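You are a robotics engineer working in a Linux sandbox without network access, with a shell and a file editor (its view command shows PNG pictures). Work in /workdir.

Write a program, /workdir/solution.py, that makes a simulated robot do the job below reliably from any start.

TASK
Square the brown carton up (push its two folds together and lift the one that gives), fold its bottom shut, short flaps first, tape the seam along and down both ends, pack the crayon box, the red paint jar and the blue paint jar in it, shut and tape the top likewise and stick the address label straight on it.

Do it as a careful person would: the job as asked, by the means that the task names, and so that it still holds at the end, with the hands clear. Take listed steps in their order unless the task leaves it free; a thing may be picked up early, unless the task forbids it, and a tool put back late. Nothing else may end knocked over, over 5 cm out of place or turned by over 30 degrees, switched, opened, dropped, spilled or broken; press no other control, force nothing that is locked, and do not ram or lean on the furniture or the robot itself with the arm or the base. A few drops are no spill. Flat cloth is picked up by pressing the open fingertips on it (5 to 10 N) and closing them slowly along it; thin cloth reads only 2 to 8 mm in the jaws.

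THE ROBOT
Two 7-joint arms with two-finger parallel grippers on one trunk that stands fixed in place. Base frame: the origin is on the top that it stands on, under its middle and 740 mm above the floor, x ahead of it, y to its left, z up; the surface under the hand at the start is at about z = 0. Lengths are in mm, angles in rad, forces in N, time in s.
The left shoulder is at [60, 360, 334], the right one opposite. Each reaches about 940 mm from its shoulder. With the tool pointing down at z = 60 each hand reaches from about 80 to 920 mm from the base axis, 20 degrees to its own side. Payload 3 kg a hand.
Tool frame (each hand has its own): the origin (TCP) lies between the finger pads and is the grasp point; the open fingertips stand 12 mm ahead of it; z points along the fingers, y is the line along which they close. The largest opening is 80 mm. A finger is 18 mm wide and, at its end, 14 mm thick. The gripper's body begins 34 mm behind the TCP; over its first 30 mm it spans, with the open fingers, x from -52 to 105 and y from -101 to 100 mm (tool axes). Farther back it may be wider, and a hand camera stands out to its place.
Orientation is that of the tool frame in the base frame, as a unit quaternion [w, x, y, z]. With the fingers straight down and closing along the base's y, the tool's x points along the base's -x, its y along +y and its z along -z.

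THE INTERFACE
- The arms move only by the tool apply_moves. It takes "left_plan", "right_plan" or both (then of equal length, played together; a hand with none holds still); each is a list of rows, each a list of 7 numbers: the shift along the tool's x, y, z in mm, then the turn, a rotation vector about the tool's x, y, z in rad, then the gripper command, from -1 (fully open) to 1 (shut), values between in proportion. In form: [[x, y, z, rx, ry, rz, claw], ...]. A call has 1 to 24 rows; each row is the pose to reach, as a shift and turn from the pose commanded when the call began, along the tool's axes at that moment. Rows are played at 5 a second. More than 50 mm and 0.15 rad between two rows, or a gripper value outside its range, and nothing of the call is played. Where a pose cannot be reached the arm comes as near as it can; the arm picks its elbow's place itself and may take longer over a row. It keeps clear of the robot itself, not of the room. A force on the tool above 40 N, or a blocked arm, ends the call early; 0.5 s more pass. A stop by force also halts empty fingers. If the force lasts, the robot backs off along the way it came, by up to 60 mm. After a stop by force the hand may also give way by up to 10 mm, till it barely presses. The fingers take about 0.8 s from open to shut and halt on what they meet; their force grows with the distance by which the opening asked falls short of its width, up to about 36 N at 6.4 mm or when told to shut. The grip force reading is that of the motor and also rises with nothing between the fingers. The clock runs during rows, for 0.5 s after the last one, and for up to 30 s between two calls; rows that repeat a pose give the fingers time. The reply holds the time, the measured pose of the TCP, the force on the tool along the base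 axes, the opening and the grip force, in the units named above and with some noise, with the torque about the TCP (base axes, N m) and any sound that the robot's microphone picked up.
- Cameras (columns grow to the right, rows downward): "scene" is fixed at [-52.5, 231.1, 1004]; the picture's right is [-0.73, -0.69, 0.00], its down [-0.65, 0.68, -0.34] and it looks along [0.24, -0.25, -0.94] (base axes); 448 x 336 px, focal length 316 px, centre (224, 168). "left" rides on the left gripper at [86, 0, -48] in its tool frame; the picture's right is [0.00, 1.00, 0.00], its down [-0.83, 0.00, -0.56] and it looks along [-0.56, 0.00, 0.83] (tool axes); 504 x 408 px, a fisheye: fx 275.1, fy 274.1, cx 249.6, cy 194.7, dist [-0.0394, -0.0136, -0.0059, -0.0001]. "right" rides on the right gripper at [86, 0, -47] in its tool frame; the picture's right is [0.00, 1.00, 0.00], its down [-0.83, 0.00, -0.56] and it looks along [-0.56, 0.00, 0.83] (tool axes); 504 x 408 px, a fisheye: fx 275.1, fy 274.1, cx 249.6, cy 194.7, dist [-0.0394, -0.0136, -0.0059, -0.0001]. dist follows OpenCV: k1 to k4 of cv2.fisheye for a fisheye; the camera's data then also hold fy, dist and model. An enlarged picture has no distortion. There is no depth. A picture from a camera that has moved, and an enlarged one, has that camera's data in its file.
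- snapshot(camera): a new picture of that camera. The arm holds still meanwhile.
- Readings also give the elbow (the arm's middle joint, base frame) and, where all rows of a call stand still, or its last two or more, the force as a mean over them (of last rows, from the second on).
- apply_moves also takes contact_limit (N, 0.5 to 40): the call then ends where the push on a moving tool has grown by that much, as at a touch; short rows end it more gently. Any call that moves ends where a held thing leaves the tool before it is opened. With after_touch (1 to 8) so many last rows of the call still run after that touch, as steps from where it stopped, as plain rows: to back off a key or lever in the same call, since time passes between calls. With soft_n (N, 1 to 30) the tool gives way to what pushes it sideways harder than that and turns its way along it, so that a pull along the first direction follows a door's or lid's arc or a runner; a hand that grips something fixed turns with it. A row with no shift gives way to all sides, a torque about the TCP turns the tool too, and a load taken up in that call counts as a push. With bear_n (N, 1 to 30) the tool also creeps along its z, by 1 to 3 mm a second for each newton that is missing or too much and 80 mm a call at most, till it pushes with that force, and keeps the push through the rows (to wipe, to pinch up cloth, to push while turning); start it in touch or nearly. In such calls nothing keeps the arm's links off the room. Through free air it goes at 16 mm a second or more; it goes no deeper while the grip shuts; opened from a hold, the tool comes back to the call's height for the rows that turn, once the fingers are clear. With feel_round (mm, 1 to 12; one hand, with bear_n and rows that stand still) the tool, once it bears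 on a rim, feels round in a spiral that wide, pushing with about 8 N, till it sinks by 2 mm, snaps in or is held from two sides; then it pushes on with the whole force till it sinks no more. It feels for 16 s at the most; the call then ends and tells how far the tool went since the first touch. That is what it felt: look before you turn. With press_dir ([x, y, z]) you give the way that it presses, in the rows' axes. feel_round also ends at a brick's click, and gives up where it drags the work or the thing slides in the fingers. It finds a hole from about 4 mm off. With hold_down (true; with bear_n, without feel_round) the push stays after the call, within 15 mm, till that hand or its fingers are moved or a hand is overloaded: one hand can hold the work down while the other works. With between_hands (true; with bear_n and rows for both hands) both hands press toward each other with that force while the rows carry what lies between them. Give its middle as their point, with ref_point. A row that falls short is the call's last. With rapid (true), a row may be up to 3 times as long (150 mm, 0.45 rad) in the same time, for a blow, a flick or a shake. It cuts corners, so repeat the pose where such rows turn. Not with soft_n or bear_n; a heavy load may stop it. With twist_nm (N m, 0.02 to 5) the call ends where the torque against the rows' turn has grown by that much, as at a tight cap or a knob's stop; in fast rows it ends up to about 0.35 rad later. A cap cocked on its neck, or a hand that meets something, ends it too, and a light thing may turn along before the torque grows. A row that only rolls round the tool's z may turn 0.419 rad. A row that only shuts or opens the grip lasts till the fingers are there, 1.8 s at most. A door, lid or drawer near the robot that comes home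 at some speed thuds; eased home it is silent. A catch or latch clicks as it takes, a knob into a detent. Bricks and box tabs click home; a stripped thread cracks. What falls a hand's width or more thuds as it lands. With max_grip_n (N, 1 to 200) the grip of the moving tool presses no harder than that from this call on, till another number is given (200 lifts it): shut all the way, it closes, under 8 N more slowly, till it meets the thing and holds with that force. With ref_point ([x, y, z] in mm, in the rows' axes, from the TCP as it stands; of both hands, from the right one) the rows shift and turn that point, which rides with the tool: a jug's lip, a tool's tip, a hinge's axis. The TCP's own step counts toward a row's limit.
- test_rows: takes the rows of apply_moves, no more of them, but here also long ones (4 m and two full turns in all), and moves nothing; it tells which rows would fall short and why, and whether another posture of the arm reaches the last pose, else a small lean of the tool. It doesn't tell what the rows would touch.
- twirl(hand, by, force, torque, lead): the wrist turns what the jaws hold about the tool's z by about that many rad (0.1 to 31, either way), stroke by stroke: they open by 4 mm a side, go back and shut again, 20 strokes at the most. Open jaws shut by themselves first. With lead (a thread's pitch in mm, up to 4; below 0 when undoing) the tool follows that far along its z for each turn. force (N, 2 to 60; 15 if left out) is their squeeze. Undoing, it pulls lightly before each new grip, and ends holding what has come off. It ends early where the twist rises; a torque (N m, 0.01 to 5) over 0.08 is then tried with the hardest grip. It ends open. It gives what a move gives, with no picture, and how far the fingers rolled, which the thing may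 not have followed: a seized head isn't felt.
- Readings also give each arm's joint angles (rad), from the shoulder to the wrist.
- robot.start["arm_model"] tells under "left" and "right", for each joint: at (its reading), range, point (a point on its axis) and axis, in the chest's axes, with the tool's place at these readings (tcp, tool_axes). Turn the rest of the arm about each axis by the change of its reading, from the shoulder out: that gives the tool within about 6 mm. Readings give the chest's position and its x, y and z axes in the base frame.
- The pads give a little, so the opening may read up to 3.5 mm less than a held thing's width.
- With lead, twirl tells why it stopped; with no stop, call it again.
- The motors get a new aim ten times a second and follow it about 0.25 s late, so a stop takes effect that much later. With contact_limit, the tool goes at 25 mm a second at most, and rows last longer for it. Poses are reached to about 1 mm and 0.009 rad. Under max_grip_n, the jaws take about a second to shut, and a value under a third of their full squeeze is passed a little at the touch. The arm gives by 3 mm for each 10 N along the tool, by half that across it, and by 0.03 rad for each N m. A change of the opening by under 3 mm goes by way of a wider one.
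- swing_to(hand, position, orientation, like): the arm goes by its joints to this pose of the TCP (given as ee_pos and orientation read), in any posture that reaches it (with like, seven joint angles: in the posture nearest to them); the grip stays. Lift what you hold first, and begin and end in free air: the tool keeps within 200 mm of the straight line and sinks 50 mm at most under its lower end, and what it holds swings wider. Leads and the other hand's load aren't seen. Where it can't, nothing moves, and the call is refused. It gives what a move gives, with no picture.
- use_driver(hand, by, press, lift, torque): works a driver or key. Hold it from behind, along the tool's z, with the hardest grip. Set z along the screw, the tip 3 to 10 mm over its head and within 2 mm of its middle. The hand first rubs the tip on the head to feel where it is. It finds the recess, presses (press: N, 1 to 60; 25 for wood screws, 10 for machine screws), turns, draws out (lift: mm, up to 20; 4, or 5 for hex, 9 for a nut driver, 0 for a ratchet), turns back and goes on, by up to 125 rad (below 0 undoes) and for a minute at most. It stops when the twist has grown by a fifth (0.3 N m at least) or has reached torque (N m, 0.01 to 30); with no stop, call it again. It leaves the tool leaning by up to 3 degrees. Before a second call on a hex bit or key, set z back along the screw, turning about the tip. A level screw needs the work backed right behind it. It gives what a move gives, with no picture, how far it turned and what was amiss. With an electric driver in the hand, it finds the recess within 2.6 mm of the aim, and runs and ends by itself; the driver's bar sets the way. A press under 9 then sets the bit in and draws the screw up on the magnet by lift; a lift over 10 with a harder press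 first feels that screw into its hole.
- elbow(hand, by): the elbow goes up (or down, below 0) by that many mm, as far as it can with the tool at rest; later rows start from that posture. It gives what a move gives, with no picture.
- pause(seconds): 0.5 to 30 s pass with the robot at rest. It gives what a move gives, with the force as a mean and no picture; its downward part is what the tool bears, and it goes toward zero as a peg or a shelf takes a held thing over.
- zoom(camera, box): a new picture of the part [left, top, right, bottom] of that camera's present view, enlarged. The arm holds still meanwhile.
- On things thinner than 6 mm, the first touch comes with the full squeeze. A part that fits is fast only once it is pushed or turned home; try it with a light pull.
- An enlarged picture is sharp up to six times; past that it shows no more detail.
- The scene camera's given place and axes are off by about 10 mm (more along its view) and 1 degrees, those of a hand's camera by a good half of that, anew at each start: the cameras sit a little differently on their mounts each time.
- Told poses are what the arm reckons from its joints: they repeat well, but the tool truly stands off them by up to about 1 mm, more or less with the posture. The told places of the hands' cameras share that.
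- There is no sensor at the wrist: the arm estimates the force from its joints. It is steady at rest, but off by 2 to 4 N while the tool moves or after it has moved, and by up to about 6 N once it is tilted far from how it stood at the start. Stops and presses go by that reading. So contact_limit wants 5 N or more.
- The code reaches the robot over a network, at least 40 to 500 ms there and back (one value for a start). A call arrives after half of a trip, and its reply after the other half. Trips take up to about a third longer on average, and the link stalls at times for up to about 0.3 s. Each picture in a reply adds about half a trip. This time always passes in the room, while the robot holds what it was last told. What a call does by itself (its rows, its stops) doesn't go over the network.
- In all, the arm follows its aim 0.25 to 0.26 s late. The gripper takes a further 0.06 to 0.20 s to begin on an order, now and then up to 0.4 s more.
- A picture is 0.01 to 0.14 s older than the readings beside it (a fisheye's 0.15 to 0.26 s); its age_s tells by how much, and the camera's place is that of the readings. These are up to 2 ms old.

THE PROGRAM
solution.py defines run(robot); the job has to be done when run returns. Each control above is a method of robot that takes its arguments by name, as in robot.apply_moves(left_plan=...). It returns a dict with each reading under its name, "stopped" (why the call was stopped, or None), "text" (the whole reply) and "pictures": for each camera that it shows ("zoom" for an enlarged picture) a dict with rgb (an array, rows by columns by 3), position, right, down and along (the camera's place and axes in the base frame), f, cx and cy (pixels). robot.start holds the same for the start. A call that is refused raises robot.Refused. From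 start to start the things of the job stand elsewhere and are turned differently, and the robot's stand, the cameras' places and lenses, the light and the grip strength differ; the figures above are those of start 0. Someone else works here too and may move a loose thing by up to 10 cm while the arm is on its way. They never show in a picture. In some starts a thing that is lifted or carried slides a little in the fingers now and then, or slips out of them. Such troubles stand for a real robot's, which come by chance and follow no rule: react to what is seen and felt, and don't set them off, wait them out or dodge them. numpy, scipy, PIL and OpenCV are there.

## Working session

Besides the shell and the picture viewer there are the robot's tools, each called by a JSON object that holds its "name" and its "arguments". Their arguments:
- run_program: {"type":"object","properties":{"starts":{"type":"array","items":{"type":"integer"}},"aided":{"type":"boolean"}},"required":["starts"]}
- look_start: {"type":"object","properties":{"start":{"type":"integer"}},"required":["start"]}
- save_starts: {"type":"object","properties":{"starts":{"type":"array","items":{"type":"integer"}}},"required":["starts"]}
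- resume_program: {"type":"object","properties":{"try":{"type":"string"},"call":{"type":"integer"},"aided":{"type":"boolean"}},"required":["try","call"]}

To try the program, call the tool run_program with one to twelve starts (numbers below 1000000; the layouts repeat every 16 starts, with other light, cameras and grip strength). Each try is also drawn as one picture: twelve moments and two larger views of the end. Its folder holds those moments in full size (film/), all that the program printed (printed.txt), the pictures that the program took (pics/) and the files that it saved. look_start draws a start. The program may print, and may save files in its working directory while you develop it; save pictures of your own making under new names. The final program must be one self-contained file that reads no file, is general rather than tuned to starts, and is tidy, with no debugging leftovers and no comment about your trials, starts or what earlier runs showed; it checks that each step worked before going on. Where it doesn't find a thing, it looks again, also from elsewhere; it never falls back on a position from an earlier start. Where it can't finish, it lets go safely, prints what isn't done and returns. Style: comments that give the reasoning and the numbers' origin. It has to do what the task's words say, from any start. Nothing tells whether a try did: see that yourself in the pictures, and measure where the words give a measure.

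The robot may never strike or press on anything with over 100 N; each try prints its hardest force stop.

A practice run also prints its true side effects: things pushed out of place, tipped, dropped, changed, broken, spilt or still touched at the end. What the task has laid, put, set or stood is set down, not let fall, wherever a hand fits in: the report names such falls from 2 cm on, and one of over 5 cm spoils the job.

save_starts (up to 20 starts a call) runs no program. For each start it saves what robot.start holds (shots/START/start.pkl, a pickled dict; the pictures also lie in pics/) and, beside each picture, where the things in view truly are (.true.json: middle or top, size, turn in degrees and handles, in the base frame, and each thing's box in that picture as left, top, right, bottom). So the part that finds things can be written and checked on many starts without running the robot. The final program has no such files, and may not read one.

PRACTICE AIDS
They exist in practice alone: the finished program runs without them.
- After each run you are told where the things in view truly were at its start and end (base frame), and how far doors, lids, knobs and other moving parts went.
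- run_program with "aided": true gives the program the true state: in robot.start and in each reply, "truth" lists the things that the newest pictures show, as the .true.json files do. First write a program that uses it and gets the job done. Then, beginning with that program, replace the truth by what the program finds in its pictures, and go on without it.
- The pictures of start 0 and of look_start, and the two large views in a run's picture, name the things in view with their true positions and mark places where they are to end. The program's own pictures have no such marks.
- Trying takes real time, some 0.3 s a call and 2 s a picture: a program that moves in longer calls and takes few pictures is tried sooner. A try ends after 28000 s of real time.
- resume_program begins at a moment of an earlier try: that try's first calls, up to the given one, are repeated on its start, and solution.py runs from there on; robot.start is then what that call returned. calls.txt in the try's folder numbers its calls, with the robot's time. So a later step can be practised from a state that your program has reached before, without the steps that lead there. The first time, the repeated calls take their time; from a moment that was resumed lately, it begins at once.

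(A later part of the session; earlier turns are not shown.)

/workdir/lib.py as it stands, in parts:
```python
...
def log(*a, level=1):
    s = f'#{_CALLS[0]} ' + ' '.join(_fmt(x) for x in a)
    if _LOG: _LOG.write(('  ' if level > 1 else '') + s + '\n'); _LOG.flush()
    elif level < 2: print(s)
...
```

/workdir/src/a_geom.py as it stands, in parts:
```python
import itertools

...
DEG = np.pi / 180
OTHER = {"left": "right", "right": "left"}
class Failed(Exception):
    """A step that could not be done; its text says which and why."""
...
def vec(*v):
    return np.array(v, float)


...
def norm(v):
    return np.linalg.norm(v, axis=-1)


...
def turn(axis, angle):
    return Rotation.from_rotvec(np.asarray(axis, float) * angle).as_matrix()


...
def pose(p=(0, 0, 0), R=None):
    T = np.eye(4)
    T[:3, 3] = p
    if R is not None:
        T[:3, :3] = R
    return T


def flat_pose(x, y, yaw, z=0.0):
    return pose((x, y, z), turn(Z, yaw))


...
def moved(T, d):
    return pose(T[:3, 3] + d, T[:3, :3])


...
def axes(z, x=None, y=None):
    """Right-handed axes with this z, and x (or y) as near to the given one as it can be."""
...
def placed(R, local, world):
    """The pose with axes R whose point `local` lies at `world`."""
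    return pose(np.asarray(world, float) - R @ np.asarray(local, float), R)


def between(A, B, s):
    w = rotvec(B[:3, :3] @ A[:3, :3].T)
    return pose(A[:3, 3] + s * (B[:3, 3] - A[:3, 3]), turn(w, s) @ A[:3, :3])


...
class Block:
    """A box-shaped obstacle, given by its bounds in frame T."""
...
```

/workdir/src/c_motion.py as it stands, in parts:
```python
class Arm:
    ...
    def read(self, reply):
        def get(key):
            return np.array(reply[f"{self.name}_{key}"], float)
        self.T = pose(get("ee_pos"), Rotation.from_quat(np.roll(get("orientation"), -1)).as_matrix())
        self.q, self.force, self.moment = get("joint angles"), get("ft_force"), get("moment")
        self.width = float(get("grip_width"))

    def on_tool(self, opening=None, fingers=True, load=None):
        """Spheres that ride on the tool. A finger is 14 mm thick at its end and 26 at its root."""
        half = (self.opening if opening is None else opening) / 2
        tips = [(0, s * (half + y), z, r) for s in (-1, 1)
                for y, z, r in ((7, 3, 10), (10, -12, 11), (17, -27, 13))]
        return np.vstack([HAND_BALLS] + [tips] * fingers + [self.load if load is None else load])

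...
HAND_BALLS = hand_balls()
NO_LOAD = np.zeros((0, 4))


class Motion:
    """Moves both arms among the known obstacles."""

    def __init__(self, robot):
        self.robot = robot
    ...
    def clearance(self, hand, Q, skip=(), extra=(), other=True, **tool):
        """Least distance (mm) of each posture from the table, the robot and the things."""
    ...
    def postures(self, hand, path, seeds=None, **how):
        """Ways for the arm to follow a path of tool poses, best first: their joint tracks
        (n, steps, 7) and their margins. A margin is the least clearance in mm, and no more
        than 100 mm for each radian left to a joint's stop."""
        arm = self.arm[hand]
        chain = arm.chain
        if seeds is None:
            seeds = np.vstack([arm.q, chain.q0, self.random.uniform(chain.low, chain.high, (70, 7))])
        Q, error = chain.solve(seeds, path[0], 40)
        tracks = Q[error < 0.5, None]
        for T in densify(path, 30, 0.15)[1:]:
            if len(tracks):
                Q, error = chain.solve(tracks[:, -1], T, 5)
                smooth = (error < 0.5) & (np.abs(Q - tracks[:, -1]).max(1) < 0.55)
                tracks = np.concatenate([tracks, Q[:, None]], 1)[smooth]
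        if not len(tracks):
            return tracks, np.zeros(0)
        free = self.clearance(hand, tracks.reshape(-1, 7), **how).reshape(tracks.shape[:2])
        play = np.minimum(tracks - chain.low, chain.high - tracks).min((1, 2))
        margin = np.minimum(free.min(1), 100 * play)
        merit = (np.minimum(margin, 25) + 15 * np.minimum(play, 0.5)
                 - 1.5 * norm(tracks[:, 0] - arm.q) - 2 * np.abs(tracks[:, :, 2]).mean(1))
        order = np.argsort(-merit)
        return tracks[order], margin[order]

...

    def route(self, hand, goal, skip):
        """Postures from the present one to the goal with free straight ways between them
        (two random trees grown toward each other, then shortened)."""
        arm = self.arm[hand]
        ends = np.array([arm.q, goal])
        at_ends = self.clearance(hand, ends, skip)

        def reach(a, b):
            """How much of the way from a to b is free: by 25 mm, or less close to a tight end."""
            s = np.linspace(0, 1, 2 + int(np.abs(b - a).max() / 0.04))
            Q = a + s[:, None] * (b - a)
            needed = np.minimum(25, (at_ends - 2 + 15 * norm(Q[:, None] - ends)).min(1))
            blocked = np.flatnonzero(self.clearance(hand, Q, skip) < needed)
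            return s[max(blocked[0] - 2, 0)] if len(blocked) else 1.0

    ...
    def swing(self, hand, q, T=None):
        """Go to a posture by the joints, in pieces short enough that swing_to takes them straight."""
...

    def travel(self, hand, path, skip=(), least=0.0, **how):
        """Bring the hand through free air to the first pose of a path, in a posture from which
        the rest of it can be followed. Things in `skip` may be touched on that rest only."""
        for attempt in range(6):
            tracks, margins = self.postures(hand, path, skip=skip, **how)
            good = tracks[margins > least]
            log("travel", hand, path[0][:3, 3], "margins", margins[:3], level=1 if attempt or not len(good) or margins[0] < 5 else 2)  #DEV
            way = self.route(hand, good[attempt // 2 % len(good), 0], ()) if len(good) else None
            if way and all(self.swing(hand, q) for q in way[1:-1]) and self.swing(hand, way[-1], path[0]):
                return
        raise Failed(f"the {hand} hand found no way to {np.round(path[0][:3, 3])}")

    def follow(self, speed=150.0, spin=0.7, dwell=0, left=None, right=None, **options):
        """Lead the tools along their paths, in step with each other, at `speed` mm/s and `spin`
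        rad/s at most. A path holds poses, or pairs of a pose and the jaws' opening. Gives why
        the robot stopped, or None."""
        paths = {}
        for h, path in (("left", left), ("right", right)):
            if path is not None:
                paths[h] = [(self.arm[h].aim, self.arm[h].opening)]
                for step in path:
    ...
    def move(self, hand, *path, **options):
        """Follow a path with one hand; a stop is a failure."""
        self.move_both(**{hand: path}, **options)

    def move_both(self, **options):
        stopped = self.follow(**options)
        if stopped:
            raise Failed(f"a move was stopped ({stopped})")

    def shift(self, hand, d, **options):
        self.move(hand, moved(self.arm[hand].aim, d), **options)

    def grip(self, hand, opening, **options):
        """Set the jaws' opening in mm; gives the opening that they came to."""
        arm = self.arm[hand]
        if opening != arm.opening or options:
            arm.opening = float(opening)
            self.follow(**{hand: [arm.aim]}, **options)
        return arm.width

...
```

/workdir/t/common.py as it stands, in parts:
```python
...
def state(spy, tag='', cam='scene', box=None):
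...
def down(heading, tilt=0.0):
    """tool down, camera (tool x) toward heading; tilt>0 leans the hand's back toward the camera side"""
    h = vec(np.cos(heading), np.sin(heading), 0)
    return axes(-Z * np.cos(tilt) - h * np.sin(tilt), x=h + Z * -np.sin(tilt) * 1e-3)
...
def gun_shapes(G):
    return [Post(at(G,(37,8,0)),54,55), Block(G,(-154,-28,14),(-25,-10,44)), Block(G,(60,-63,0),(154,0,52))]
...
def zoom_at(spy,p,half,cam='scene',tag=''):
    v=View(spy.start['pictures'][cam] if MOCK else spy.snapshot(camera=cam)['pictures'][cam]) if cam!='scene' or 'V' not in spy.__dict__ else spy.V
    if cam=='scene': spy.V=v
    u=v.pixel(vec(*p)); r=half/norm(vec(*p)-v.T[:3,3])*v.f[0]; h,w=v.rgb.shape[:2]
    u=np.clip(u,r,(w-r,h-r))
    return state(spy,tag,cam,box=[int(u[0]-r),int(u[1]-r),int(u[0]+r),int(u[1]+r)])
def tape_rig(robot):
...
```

View /workdir/v/m.png

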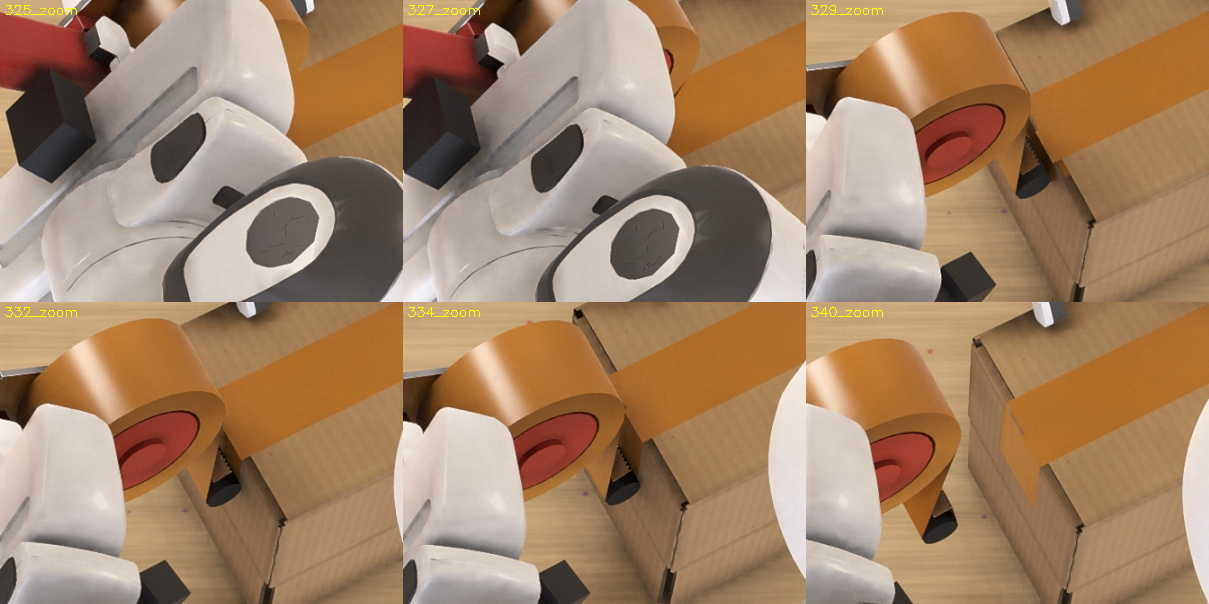

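```bash
cd /workdir
python3 - <<'EOF'
s=open('src/c_motion.py').read()
old=s[s.index("    def travel(self"):s.index("    def follow(self")]
new='''    def go_to(self, hand, q, T=None):
        """Go to a posture round the obstacles; tells whether the arm got there."""
        way = self.route(hand, q)
        return bool(way) and all(self.swing(hand, p) for p in way[1:-1]) and self.swing(hand, q, T)

    def choices(self, hand, paths, least=0.0, **how):
        """All ways to follow one of several paths that do the same work, best first."""
        ways = [Way(merit, margin, track, path) for path in paths
                for track, margin, merit in zip(*self.postures(hand, poses_of(path), **how))]
        log("choices", hand, len(ways), [round(w.margin) for w in sorted(ways, key=lambda w: -w.merit)[:4]], level=2 if any(w.margin > least + 5 for w in ways) else 1)  #DEV
        return sorted((w for w in ways if w.margin > least), key=lambda w: -w.merit)

    def travel(self, hand, *paths, **how):
        """Bring the hand through free air to the first pose of one of the paths, in a posture
        from which the rest of it can be followed, and give that path."""
        for attempt in range(6):
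            ways = self.choices(hand, paths, **how)
            if ways:
                way = ways[attempt // 2 * 3 % len(ways)]
                if self.go_to(hand, way.track[0], poses_of(way.path)[0]):
                    return way.path
        raise Failed(f"the {hand} hand found no way to {np.round(poses_of(paths[0])[0][:3, 3])}")

    def apart(self, left, right):
        """Least distance between the arms while they run along two tracks in step."""
        balls = []
        for arm, track in zip(self.arm.values(), (left, right)):
            steps = np.linspace(0, len(track) - 1, 9).round().astype(int)
            balls.append(arm.chain.balls(track[steps], arm.on_tool()))
        (A, a), (B, b) = balls
        return (norm(A[:, :, None] - B[:, None]) - a[:, None] - b).min()

    def travel_both(self, paths, **how):
        """Like travel, for work that the hands do together; `paths` holds each hand's choices."""
        for attempt in range(6):
            ways = [self.choices(hand, paths[hand], other=False, **how)[attempt // 3 * 2:][:10] for hand in OTHER]
            pairs = [(self.apart(a.track, b.track), a, b) for a, b in itertools.product(*ways)]
            pairs = [p for p in pairs if p[0] > 0]
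            if not pairs:
                continue
            chosen = dict(zip(OTHER, max(pairs, key=lambda p: min(p[0], 30) + p[1].merit + p[2].merit)[1:]))
            # The hand whose place is the freer of the other arm goes first.
            room = {"left": self.apart(chosen["left"].track[:1], self.arm["right"].q[None]),
                    "right": self.apart(self.arm["left"].q[None], chosen["right"].track[:1])}
            order = sorted(OTHER, key=room.get, reverse=True)
            if room[order[0]] < 25:
                self.park(order[1])
            if all(self.go_to(h, chosen[h].track[0], poses_of(chosen[h].path)[0]) for h in order):
                return {hand: way.path for hand, way in chosen.items()}
        raise Failed("the hands found no way to their work")

    def park(self, hand):
        """Hold the hand high in front of its own shoulder, out of the other's way."""
        side = 1 if hand == "left" else -1
        self.travel(hand, [pose((400, 480 * side, 400), axes(-Z, x=-X))])

'''
s=s.replace(old,new)
s=s.replace("return tracks, np.zeros(0)","return tracks, np.zeros(0), np.zeros(0)").replace("return tracks[order], margin[order]","return tracks[order], margin[order], merit[order]")
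s=s.replace("(n, steps, 7) and their margins. A margin","(n, steps, 7), margins and merits. A margin")
s=s.replace("def route(self, hand, goal, skip):","def route(self, hand, goal):").replace("self.clearance(hand, ends, skip)","self.clearance(hand, ends)").replace("self.clearance(hand, Q, skip) < needed","self.clearance(hand, Q) < needed")
s=s.replace('''NO_LOAD = np.zeros((0, 4))
''','''NO_LOAD = np.zeros((0, 4))
Way = collections.namedtuple("Way", "merit margin track path")


def poses_of(path):
    return [step[0] if isinstance(step, tuple) else step for step in path]
''')
open('src/c_motion.py','w').write(s)
s=open('src/a_geom.py').read().replace("import itertools","import collections\nimport itertools"); open('src/a_geom.py','w').write(s)
EOF
cat build.py
cat > t/steps.py <<'EOF'
TIP=12.4; FLAP=71.0
def side_frame(C, heading, long):
    """at a flap's hinge: x outward, z up"""
    return C @ pose(R=turn(Z, heading)) @ pose((72, 0, 48) if long else (102, 0, 44))
def flap_path(S, R, corners, angles, r, inward=True):
    """Tool poses that roll a fingertip on a flap without sliding"""
    sign = 1 if inward else -1
    path, last = [], None
    for f in angles:
        u, n = vec(-np.sin(f), 0, np.cos(f)), sign * vec(np.cos(f), 0, np.sin(f))
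        k = np.argmin(corners @ R.T @ n)
        if last is not None and k != last and n @ R[:, 2] < 0:
            r += u @ R @ (corners[k] - corners[last])
        last = k
        if n @ R[:, 2] > 0:     # the flap's edge lies on the finger's side
            T = placed(R, corners[k] - (FLAP - r) * Z, FLAP * u + 2 * n)
        else:
            T = placed(R, corners[k], r * u + 2 * n)
        T[1, 3] = -(R @ corners.mean(0))[1]
        path.append(S @ T)
    return path
def short_paths(C, hand, a0, a1, r, tilt=20):
    S = side_frame(C, 0 if hand == 'left' else np.pi, False); out = []
    for side in (1, -1):
        R = turn(Z, -side*15*DEG) @ turn(Y, tilt*DEG) @ axes(-Z, x=side*Y)
        k = -np.sign(R[0, 1])
        corners = np.array([(x, k*y, TIP) for x in (-9, 9) for y in (40, 54)])
        out.append(flap_path(S, R, corners, np.linspace(a0, a1, 1+int(abs(a1-a0)/8))*DEG, r, a1 > a0))
    return S, out
def long_paths(C, hand, a0, a1, r, tilt):
    S = side_frame(C, -np.pi/2 if hand == 'left' else np.pi/2, True)
    return S, [flap_path(S, down(0, tilt*DEG), np.array([(-9, 0, TIP), (9, 0, TIP)]), np.linspace(a0, a1, 1+int(abs(a1-a0)/8))*DEG, r, a1 > a0)]
def roll2(m, spy, K, K2, sign, first, offset):
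    """K, K2: carton frames (x long axis) before and after; offset: grip place in K"""
    moves = [moved(between(K, K2, f), Z*(152-between(K, K2, f)[2, 3])) for f in np.linspace(0, 1, 7)] + [K2]
    def H(h, g):
        e = 1 if h == 'left' else -1
        up = K[:3, :3].T @ turn(K[:3, 0], -sign*first*DEG) @ Z
        return placed(axes(-e*X - up, x=e*X), (-9, 0, TIP), offset + e*(104+g)*X)
    for h in OTHER: m.grip(h, 60)
    m.travel_both({h: [[K@H(h, 40), K@H(h, 0)] + [M@H(h, 0) for M in moves] + [K2@H(h, 40)]] for h in OTHER}, skip=('carton',))
    m.move_both(**{h: [K@H(h, 8)] for h in OTHER}); m.move_both(**{h: [K@H(h, -4)] for h in OTHER}, speed=25)
    m.move_both(**{h: [M@H(h, -4) for M in moves] for h in OTHER}, speed=90, spin=0.5); log('squeeze', m.arm['left'].force-m.arm['right'].force)
    m.move_both(**{h: [K2@H(h, g) for g in (4, 40)] for h in OTHER}, speed=50)
    m.things['carton'] = [Block(K2, (-104, -74, -50), (104, 74, 119))]
    zoom_at(spy, K2[:3, 3], 200)
EOF
cat > t/e19.py <<'EOF'
def run(robot):
    spy,m,L,R,C,g,go=tape_rig(robot)
    m.shift('left',Z*60)
    G=flat_pose(260,-560,10*DEG)
    m.travel('right',[moved(G@g,Z*60),moved(G@g,Z*25)]); m.move('right',moved(G@g,Z*1.5),speed=50); m.grip('right',50); R.load=NO_LOAD
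    m.shift('right',Z*60); m.things['gun']=gun_shapes(G)
    K0=flat_pose(465,-100,117*DEG,119)@pose(R=turn(X,np.pi)); K1=flat_pose(480,-130,115*DEG,74)@pose(R=turn(X,np.pi/2)); K2=flat_pose(490,-150,115*DEG,50)
    roll2(m,spy,K0,K1,-1,55,vec(0,0,0)); roll2(m,spy,K1,K2,-1,50,vec(0,15,25))
    C=K2
    for h in OTHER: m.grip(h,80)
    ps={}
    for h in OTHER:
        S,p=short_paths(C,h,8,-150,52); ps[h]=[[moved(q[0],Z*70)]+q for q in p]
    ps=m.travel_both(ps,skip=('carton',)); f0=L.force,R.force
    for a,b in ((1,2),(2,8),(8,14),(14,17),(17,18),(18,19),(19,20),(20,21)):
        st=m.follow(**{h:ps[h][a:b] for h in OTHER},speed=40); log(b,st,(L.force-f0[0])@C[:3,:3],(R.force-f0[1])@C[:3,:3]); state(spy,cam='left')
        if st or norm(L.force-f0[0])>14: break
    m.follow(**{h:ps[h][b-1:8:-1]+[moved(ps[h][9],Z*100)] for h in OTHER},speed=80); zoom_at(spy,C[:3,3],200)
EOF
python3 build.py t/common.py t/steps.py t/e19.py && time python3 mock.py 14 030 031 037 | grep -v STATE | cut -c1-100
```

```text
import sys,glob,re
# build.py test.py  -> dev solution ; build.py final -> tidy solution
parts=[open(f).read() for f in sorted(glob.glob('/workdir/src/[a-z]_*.py'))]
body=''.join(parts)
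if sys.argv[1]=='final':
    body=''.join(l for l in body.splitlines(True) if '#DEV' not in l).rstrip()+'\n'
    open('/workdir/solution.py','w').write(body)
else:
    dev=open('/workdir/src/dev.py').read()
    open('/workdir/lib.py','w').write(body+dev)
    open('/workdir/solution.py','w').write(body+dev+''.join(open(f).read() for f in sys.argv[1:]))
compile(open('/workdir/solution.py').read(),'solution.py','exec')
#14 choices left 2 (-2 -56)
#14 choices right 18 (-70 -70 -70 -70)
#14 choices left 3 (-2 -2 -56)
#14 choices right 22 (-70 -70 -70 -70)
#14 choices left 3 (-2 -53 -56)
#14 choices right 24 (-70 -70 -70 -70)
#14 choices left 3 (-2 -54 -57)
#14 choices right 26 (-70 -70 -70 -70)
#14 choices left 3 (-56 -58 -61)
#14 choices right 24 (-70 -70 -70 -70)
#14 choices left 2 (-2 -61)
#14 choices right 21 (-70 -70 -70 -70)Traceback (most recent call last):
  File "/workdir/mock.py", line 42, in <module>
    g['run'](m); print('mock ok',m.t,'s',m.n,'calls')
    ~~~~~~~~^^^
  File "/workdir/solution.py", line 874, in run
    roll2(m,spy,K0,K1,-1,55,vec(0,0,0)); roll2(m,spy,K1,K2,-1,50,vec(0,15,25))
    ~~~~~^^^^^^^^^^^^^^^^^^^^^^^^^^^^^^
  File "/workdir/solution.py", line 861, in roll2
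    m.travel_both({h: [[K@H(h, 40), K@H(h, 0)] + [M@H(h, 0) for M in moves] + [K2@H(h, 40)]] for h in OTHER}, skip=('carton',))
    ~~~~~~~~~~~~~^^^^^^^^^^^^^^^^^^^^^^^^^^^^^^^^^^^^^^^^^^^^^^^^^^^^^^^^^^^^^^^^^^^^^^^^^^^^^^^^^^^^^^^^^^^^^^^^^^^^^^^^^^^^^^
  File "/workdir/solution.py", line 465, in travel_both
    raise Failed("the hands found no way to their work")
<run_path>.Failed: the hands found no way to their work

real	0m5.731s
user	0m5.078s
sys	0m0.340s
```

```bash
cd /workdir && ls && ls src t runs
```

```text
build.py
cam.py
last.sh
lib.py
mock.py
mont.py
pics
runs
s1.py
s2.py
shots
solution.py
src
start0
t
tr.py
v
vw.py
ws.py
runs:
002_start1
003_start0
004_start0
005_start14
006_start14
007_start14
008_start14
009_start14
010_start14
011_start14
012_start14
013_start14
014_start14
015_start14
016_start14
017_start14
018_start14
019_start14
020_start14
021_start14
022_start14
023_start14
024_start14
025_start14
026_start14
027_start14
028_start14
029_start14
030_start14
031_start14
032_start14
033_start14
034_start14
035_start14
036_start14
037_start14

src:
a_geom.py
b_kin.py
base0.py
c_motion.py
d_view.py
dev.py

t:
common.py
e1.py
e10.py
e11.py
e12.py
e13.py
e14.py
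e15.py
e16.py
e17.py
e18.py
e19.py
e2.py
e3.py
e4.py
e5.py
e6.py
e7.py
e8.py
e9.py
steps.py
```

```bash
cd /workdir && cat src/a_geom.py src/b_kin.py
```

```text
import collections
import itertools

import cv2
import numpy as np
from scipy.optimize import least_squares
from scipy.spatial.transform import Rotation

X, Y, Z = np.eye(3)
DEG = np.pi / 180
OTHER = {"left": "right", "right": "left"}


class Failed(Exception):
    """A step that could not be done; its text says which and why."""


# ------------------------------------------------------------------ geometry
# Poses are 4x4 matrices in the base frame, lengths mm, angles rad.

def vec(*v):
    return np.array(v, float)


def unit(v):
    v = np.asarray(v, float)
    return v / np.linalg.norm(v, axis=-1, keepdims=True)


def norm(v):
    return np.linalg.norm(v, axis=-1)


def wrap(a, period=2 * np.pi):
    return (a + period / 2) % period - period / 2


def turn(axis, angle):
    return Rotation.from_rotvec(np.asarray(axis, float) * angle).as_matrix()


def rotvec(R):
    return Rotation.from_matrix(R).as_rotvec()


def pose(p=(0, 0, 0), R=None):
    T = np.eye(4)
    T[:3, 3] = p
    if R is not None:
        T[:3, :3] = R
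    return T


def flat_pose(x, y, yaw, z=0.0):
    return pose((x, y, z), turn(Z, yaw))


def yaw_of(T):
    return np.arctan2(T[1, 0], T[0, 0])


def inv(T):
    return pose(-T[:3, :3].T @ T[:3, 3], T[:3, :3].T)


def at(T, p):
    """The point(s) p of frame T, in the base frame."""
    return np.asarray(p, float) @ T[:3, :3].T + T[:3, 3]


def moved(T, d):
    return pose(T[:3, 3] + d, T[:3, :3])


def about(point, axis, angle):
    """The rigid turn about a line."""
    R = turn(axis, angle)
    return pose(point - R @ point, R)


def axes(z, x=None, y=None):
    """Right-handed axes with this z, and x (or y) as near to the given one as it can be."""
    z = unit(z)
    if x is None:
        x = np.cross(y, z)
    y = unit(np.cross(z, x))
    return np.column_stack([np.cross(y, z), y, z])


def placed(R, local, world):
    """The pose with axes R whose point `local` lies at `world`."""
    return pose(np.asarray(world, float) - R @ np.asarray(local, float), R)


def between(A, B, s):
    w = rotvec(B[:3, :3] @ A[:3, :3].T)
    return pose(A[:3, 3] + s * (B[:3, 3] - A[:3, 3]), turn(w, s) @ A[:3, :3])


def gap(A, B):
    """Distance and angle between two poses."""
    return norm(A[:3, 3] - B[:3, 3]), norm(rotvec(A[:3, :3].T @ B[:3, :3]))


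def steps_between(A, B, mm, rad):
    d, a = gap(A, B)
    return max(1, int(np.ceil(max(d / mm, a / rad) - 1e-6)))


def densify(poses, mm, rad):
    out = [poses[0]]
    for A, B in zip(poses, poses[1:]):
        n = steps_between(A, B, mm, rad)
        out += [between(A, B, k / n) for k in range(1, n + 1)]
    return out


class Block:
    """A box-shaped obstacle, given by its bounds in frame T."""

    def __init__(self, T, low, high):
        low, high = vec(*low), vec(*high)
        self.R, self.centre, self.half = T[:3, :3], at(T, (low + high) / 2), (high - low) / 2

    def distance(self, p):
        d = np.abs((p - self.centre) @ self.R) - self.half
        return norm(np.maximum(d, 0)) + np.minimum(d.max(-1), 0)


class Post:
    """An upright cylinder that stands on the table."""

    def __init__(self, xy, radius, top):
        self.xy, self.radius, self.top = vec(*xy[:2]), radius, top

    def distance(self, p):
        d = np.stack([norm(p[..., :2] - self.xy) - self.radius, p[..., 2] - self.top], -1)
        return norm(np.maximum(d, 0)) + np.minimum(d.max(-1), 0)


class Balls:
    """A set of spheres: an arm, as the other arm sees it."""

    def __init__(self, centres, radii):
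        self.centres, self.radii = centres, radii

    def distance(self, p):
        d2 = (p ** 2).sum(-1)[..., None] - 2 * p @ self.centres.T + (self.centres ** 2).sum(-1)
        return (np.sqrt(np.maximum(d2, 0)) - self.radii).min(-1)


# ------------------------------------------------------------------ the arm's shape and joints

def hand_balls():
    """The gripper without its fingers as spheres (x, y, z, r) in the tool frame. The outer
    bounds are the stated ones; the parts within them were measured in pictures of the hand."""
    body = [(0, y, z, 21) for y in np.linspace(-81, 81, 9) for z in (-54, -78)]
    corners = [(x, y, -42, 9) for x in (-9, 9) for y in (-93, 93)]
    back_box = [(-37, y, z, 17) for y in (-6, 6) for z in (-58, -74)]
    camera = [(89, 0, -52, 19), (66, 0, -66, 10), (46, 0, -76, 12)]
    flange = [(0, 0, -92, 34), (0, 0, -135, 48)]
    plug_and_grip = [(0, y, -120, 24) for y in (-68, 68)]
    return np.array(body + corners + back_box + camera + flange + plug_and_grip, float)


class Chain:
    """One arm's kinematics from robot.start["arm_model"]; works on many postures at once."""

    def __init__(self, model, chest):
        self.q0 = vec(*model["at"])
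        self.low, self.high = np.array(model["range"]).T
        self.point = at(chest, model["point"])
        self.axis = unit(np.array(model["axis"]) @ chest[:3, :3].T)
        tool_axes = Rotation.from_matrix(np.array(model["tool_axes"]).T).as_matrix()
        self.tool = chest @ pose(model["tcp"], tool_axes)
        self.cross = np.array([np.cross(a, np.eye(3)).T for a in self.axis])
        self.shoulder = self.point[1]
        # Links as spheres: tubes of 60 mm radius, joint housings 65 mm to either side.
        p, a = self.point, self.axis
        fore = a[4] * np.sign(a[4] @ (p[4] - p[3]))
        back = -self.tool[:3, 2]
        balls = [(0, p[1] + s * a[1], 64) for s in (-65, 0, 65)]
        balls += [(0, p[1] - s * Z, 62) for s in (80, 150)]
        balls += [(1, p[1] + s * (p[2] - p[1]), 60) for s in (0.35, 0.55, 0.75)]
        balls += [(2, p[3] + s * a[3], 58) for s in (-55, 0, 55)]
        balls += [(4, p[4] - s * fore, 58) for s in (310, 250, 200)]
        balls += [(4, p[4] - s * fore + d * a[5], r) for s, d, r in ((140, 55, 42), (75, 80, 40), (0, 80, 52))]
        balls += [(5, p[4] + 10 * a[5], 56)]
        balls += [(5, p[6] + s * back, 48) for s in (70, 110, 145)]
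        self.link = np.array([b[0] for b in balls])
        self.centre = np.array([b[1] for b in balls])
        self.radius = np.array([b[2] for b in balls], float)

    def links(self, Q):
        """Turn (n,7,3,3) and shift (n,7,3) of each link from the model's posture."""
        d = np.atleast_2d(Q) - self.q0
        s, c = np.sin(d)[..., None, None], np.cos(d)[..., None, None]
        own = np.eye(3) + s * self.cross + (1 - c) * (self.cross @ self.cross)
        shift = self.point - (own @ self.point[..., None])[..., 0]
        R, t = own.copy(), shift.copy()
        for j in range(1, 7):
            R[:, j] = R[:, j - 1] @ own[:, j]
            t[:, j] = t[:, j - 1] + (R[:, j - 1] @ shift[:, j, :, None])[..., 0]
        return R, t

    def tools(self, R, t):
        return R[:, 6] @ self.tool[:3, :3], R[:, 6] @ self.tool[:3, 3] + t[:, 6]

    def tool_pose(self, q):
        Rt, pt = self.tools(*self.links(q))
        return pose(pt[0], Rt[0])

    def solve(self, Q, T, rounds):
        """Least joint change from each posture in Q to the pose T; also the error left, in mm
        (a radian counts as 300 mm)."""
        Q = np.atleast_2d(Q).copy()
        for k in range(rounds + 1):
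            R, t = self.links(Q)
            Rt, pt = self.tools(R, t)
            e = np.hstack([T[:3, 3] - pt, 300 * rotvec(T[:3, :3] @ Rt.transpose(0, 2, 1))])
            if k == rounds or np.abs(e).max() < 0.05:
                return Q, norm(e)
            a = (R @ self.axis[..., None])[..., 0]
            p = (R @ self.point[..., None])[..., 0] + t
            J = np.concatenate([np.cross(a, pt[:, None] - p), 300 * a], -1)
            step = (J @ np.linalg.solve(J.transpose(0, 2, 1) @ J + 25 * np.eye(6), e[..., None]))[..., 0]
            step *= np.minimum(1, 0.5 / (np.abs(step).max(1, keepdims=True) + 1e-9))
            Q = np.clip(Q + step, self.low, self.high)

    def balls(self, Q, on_tool):
        """Centres (n,m,3) and radii of the links' spheres, followed by those on the tool."""
        R, t = self.links(Q)
        Rt, pt = self.tools(R, t)
        arm = (R[:, self.link] @ self.centre[..., None])[..., 0] + t[:, self.link]
        hand = on_tool[:, :3] @ Rt.transpose(0, 2, 1) + pt[:, None]
        return np.concatenate([arm, hand], 1), np.concatenate([self.radius, on_tool[:, 3]])
```

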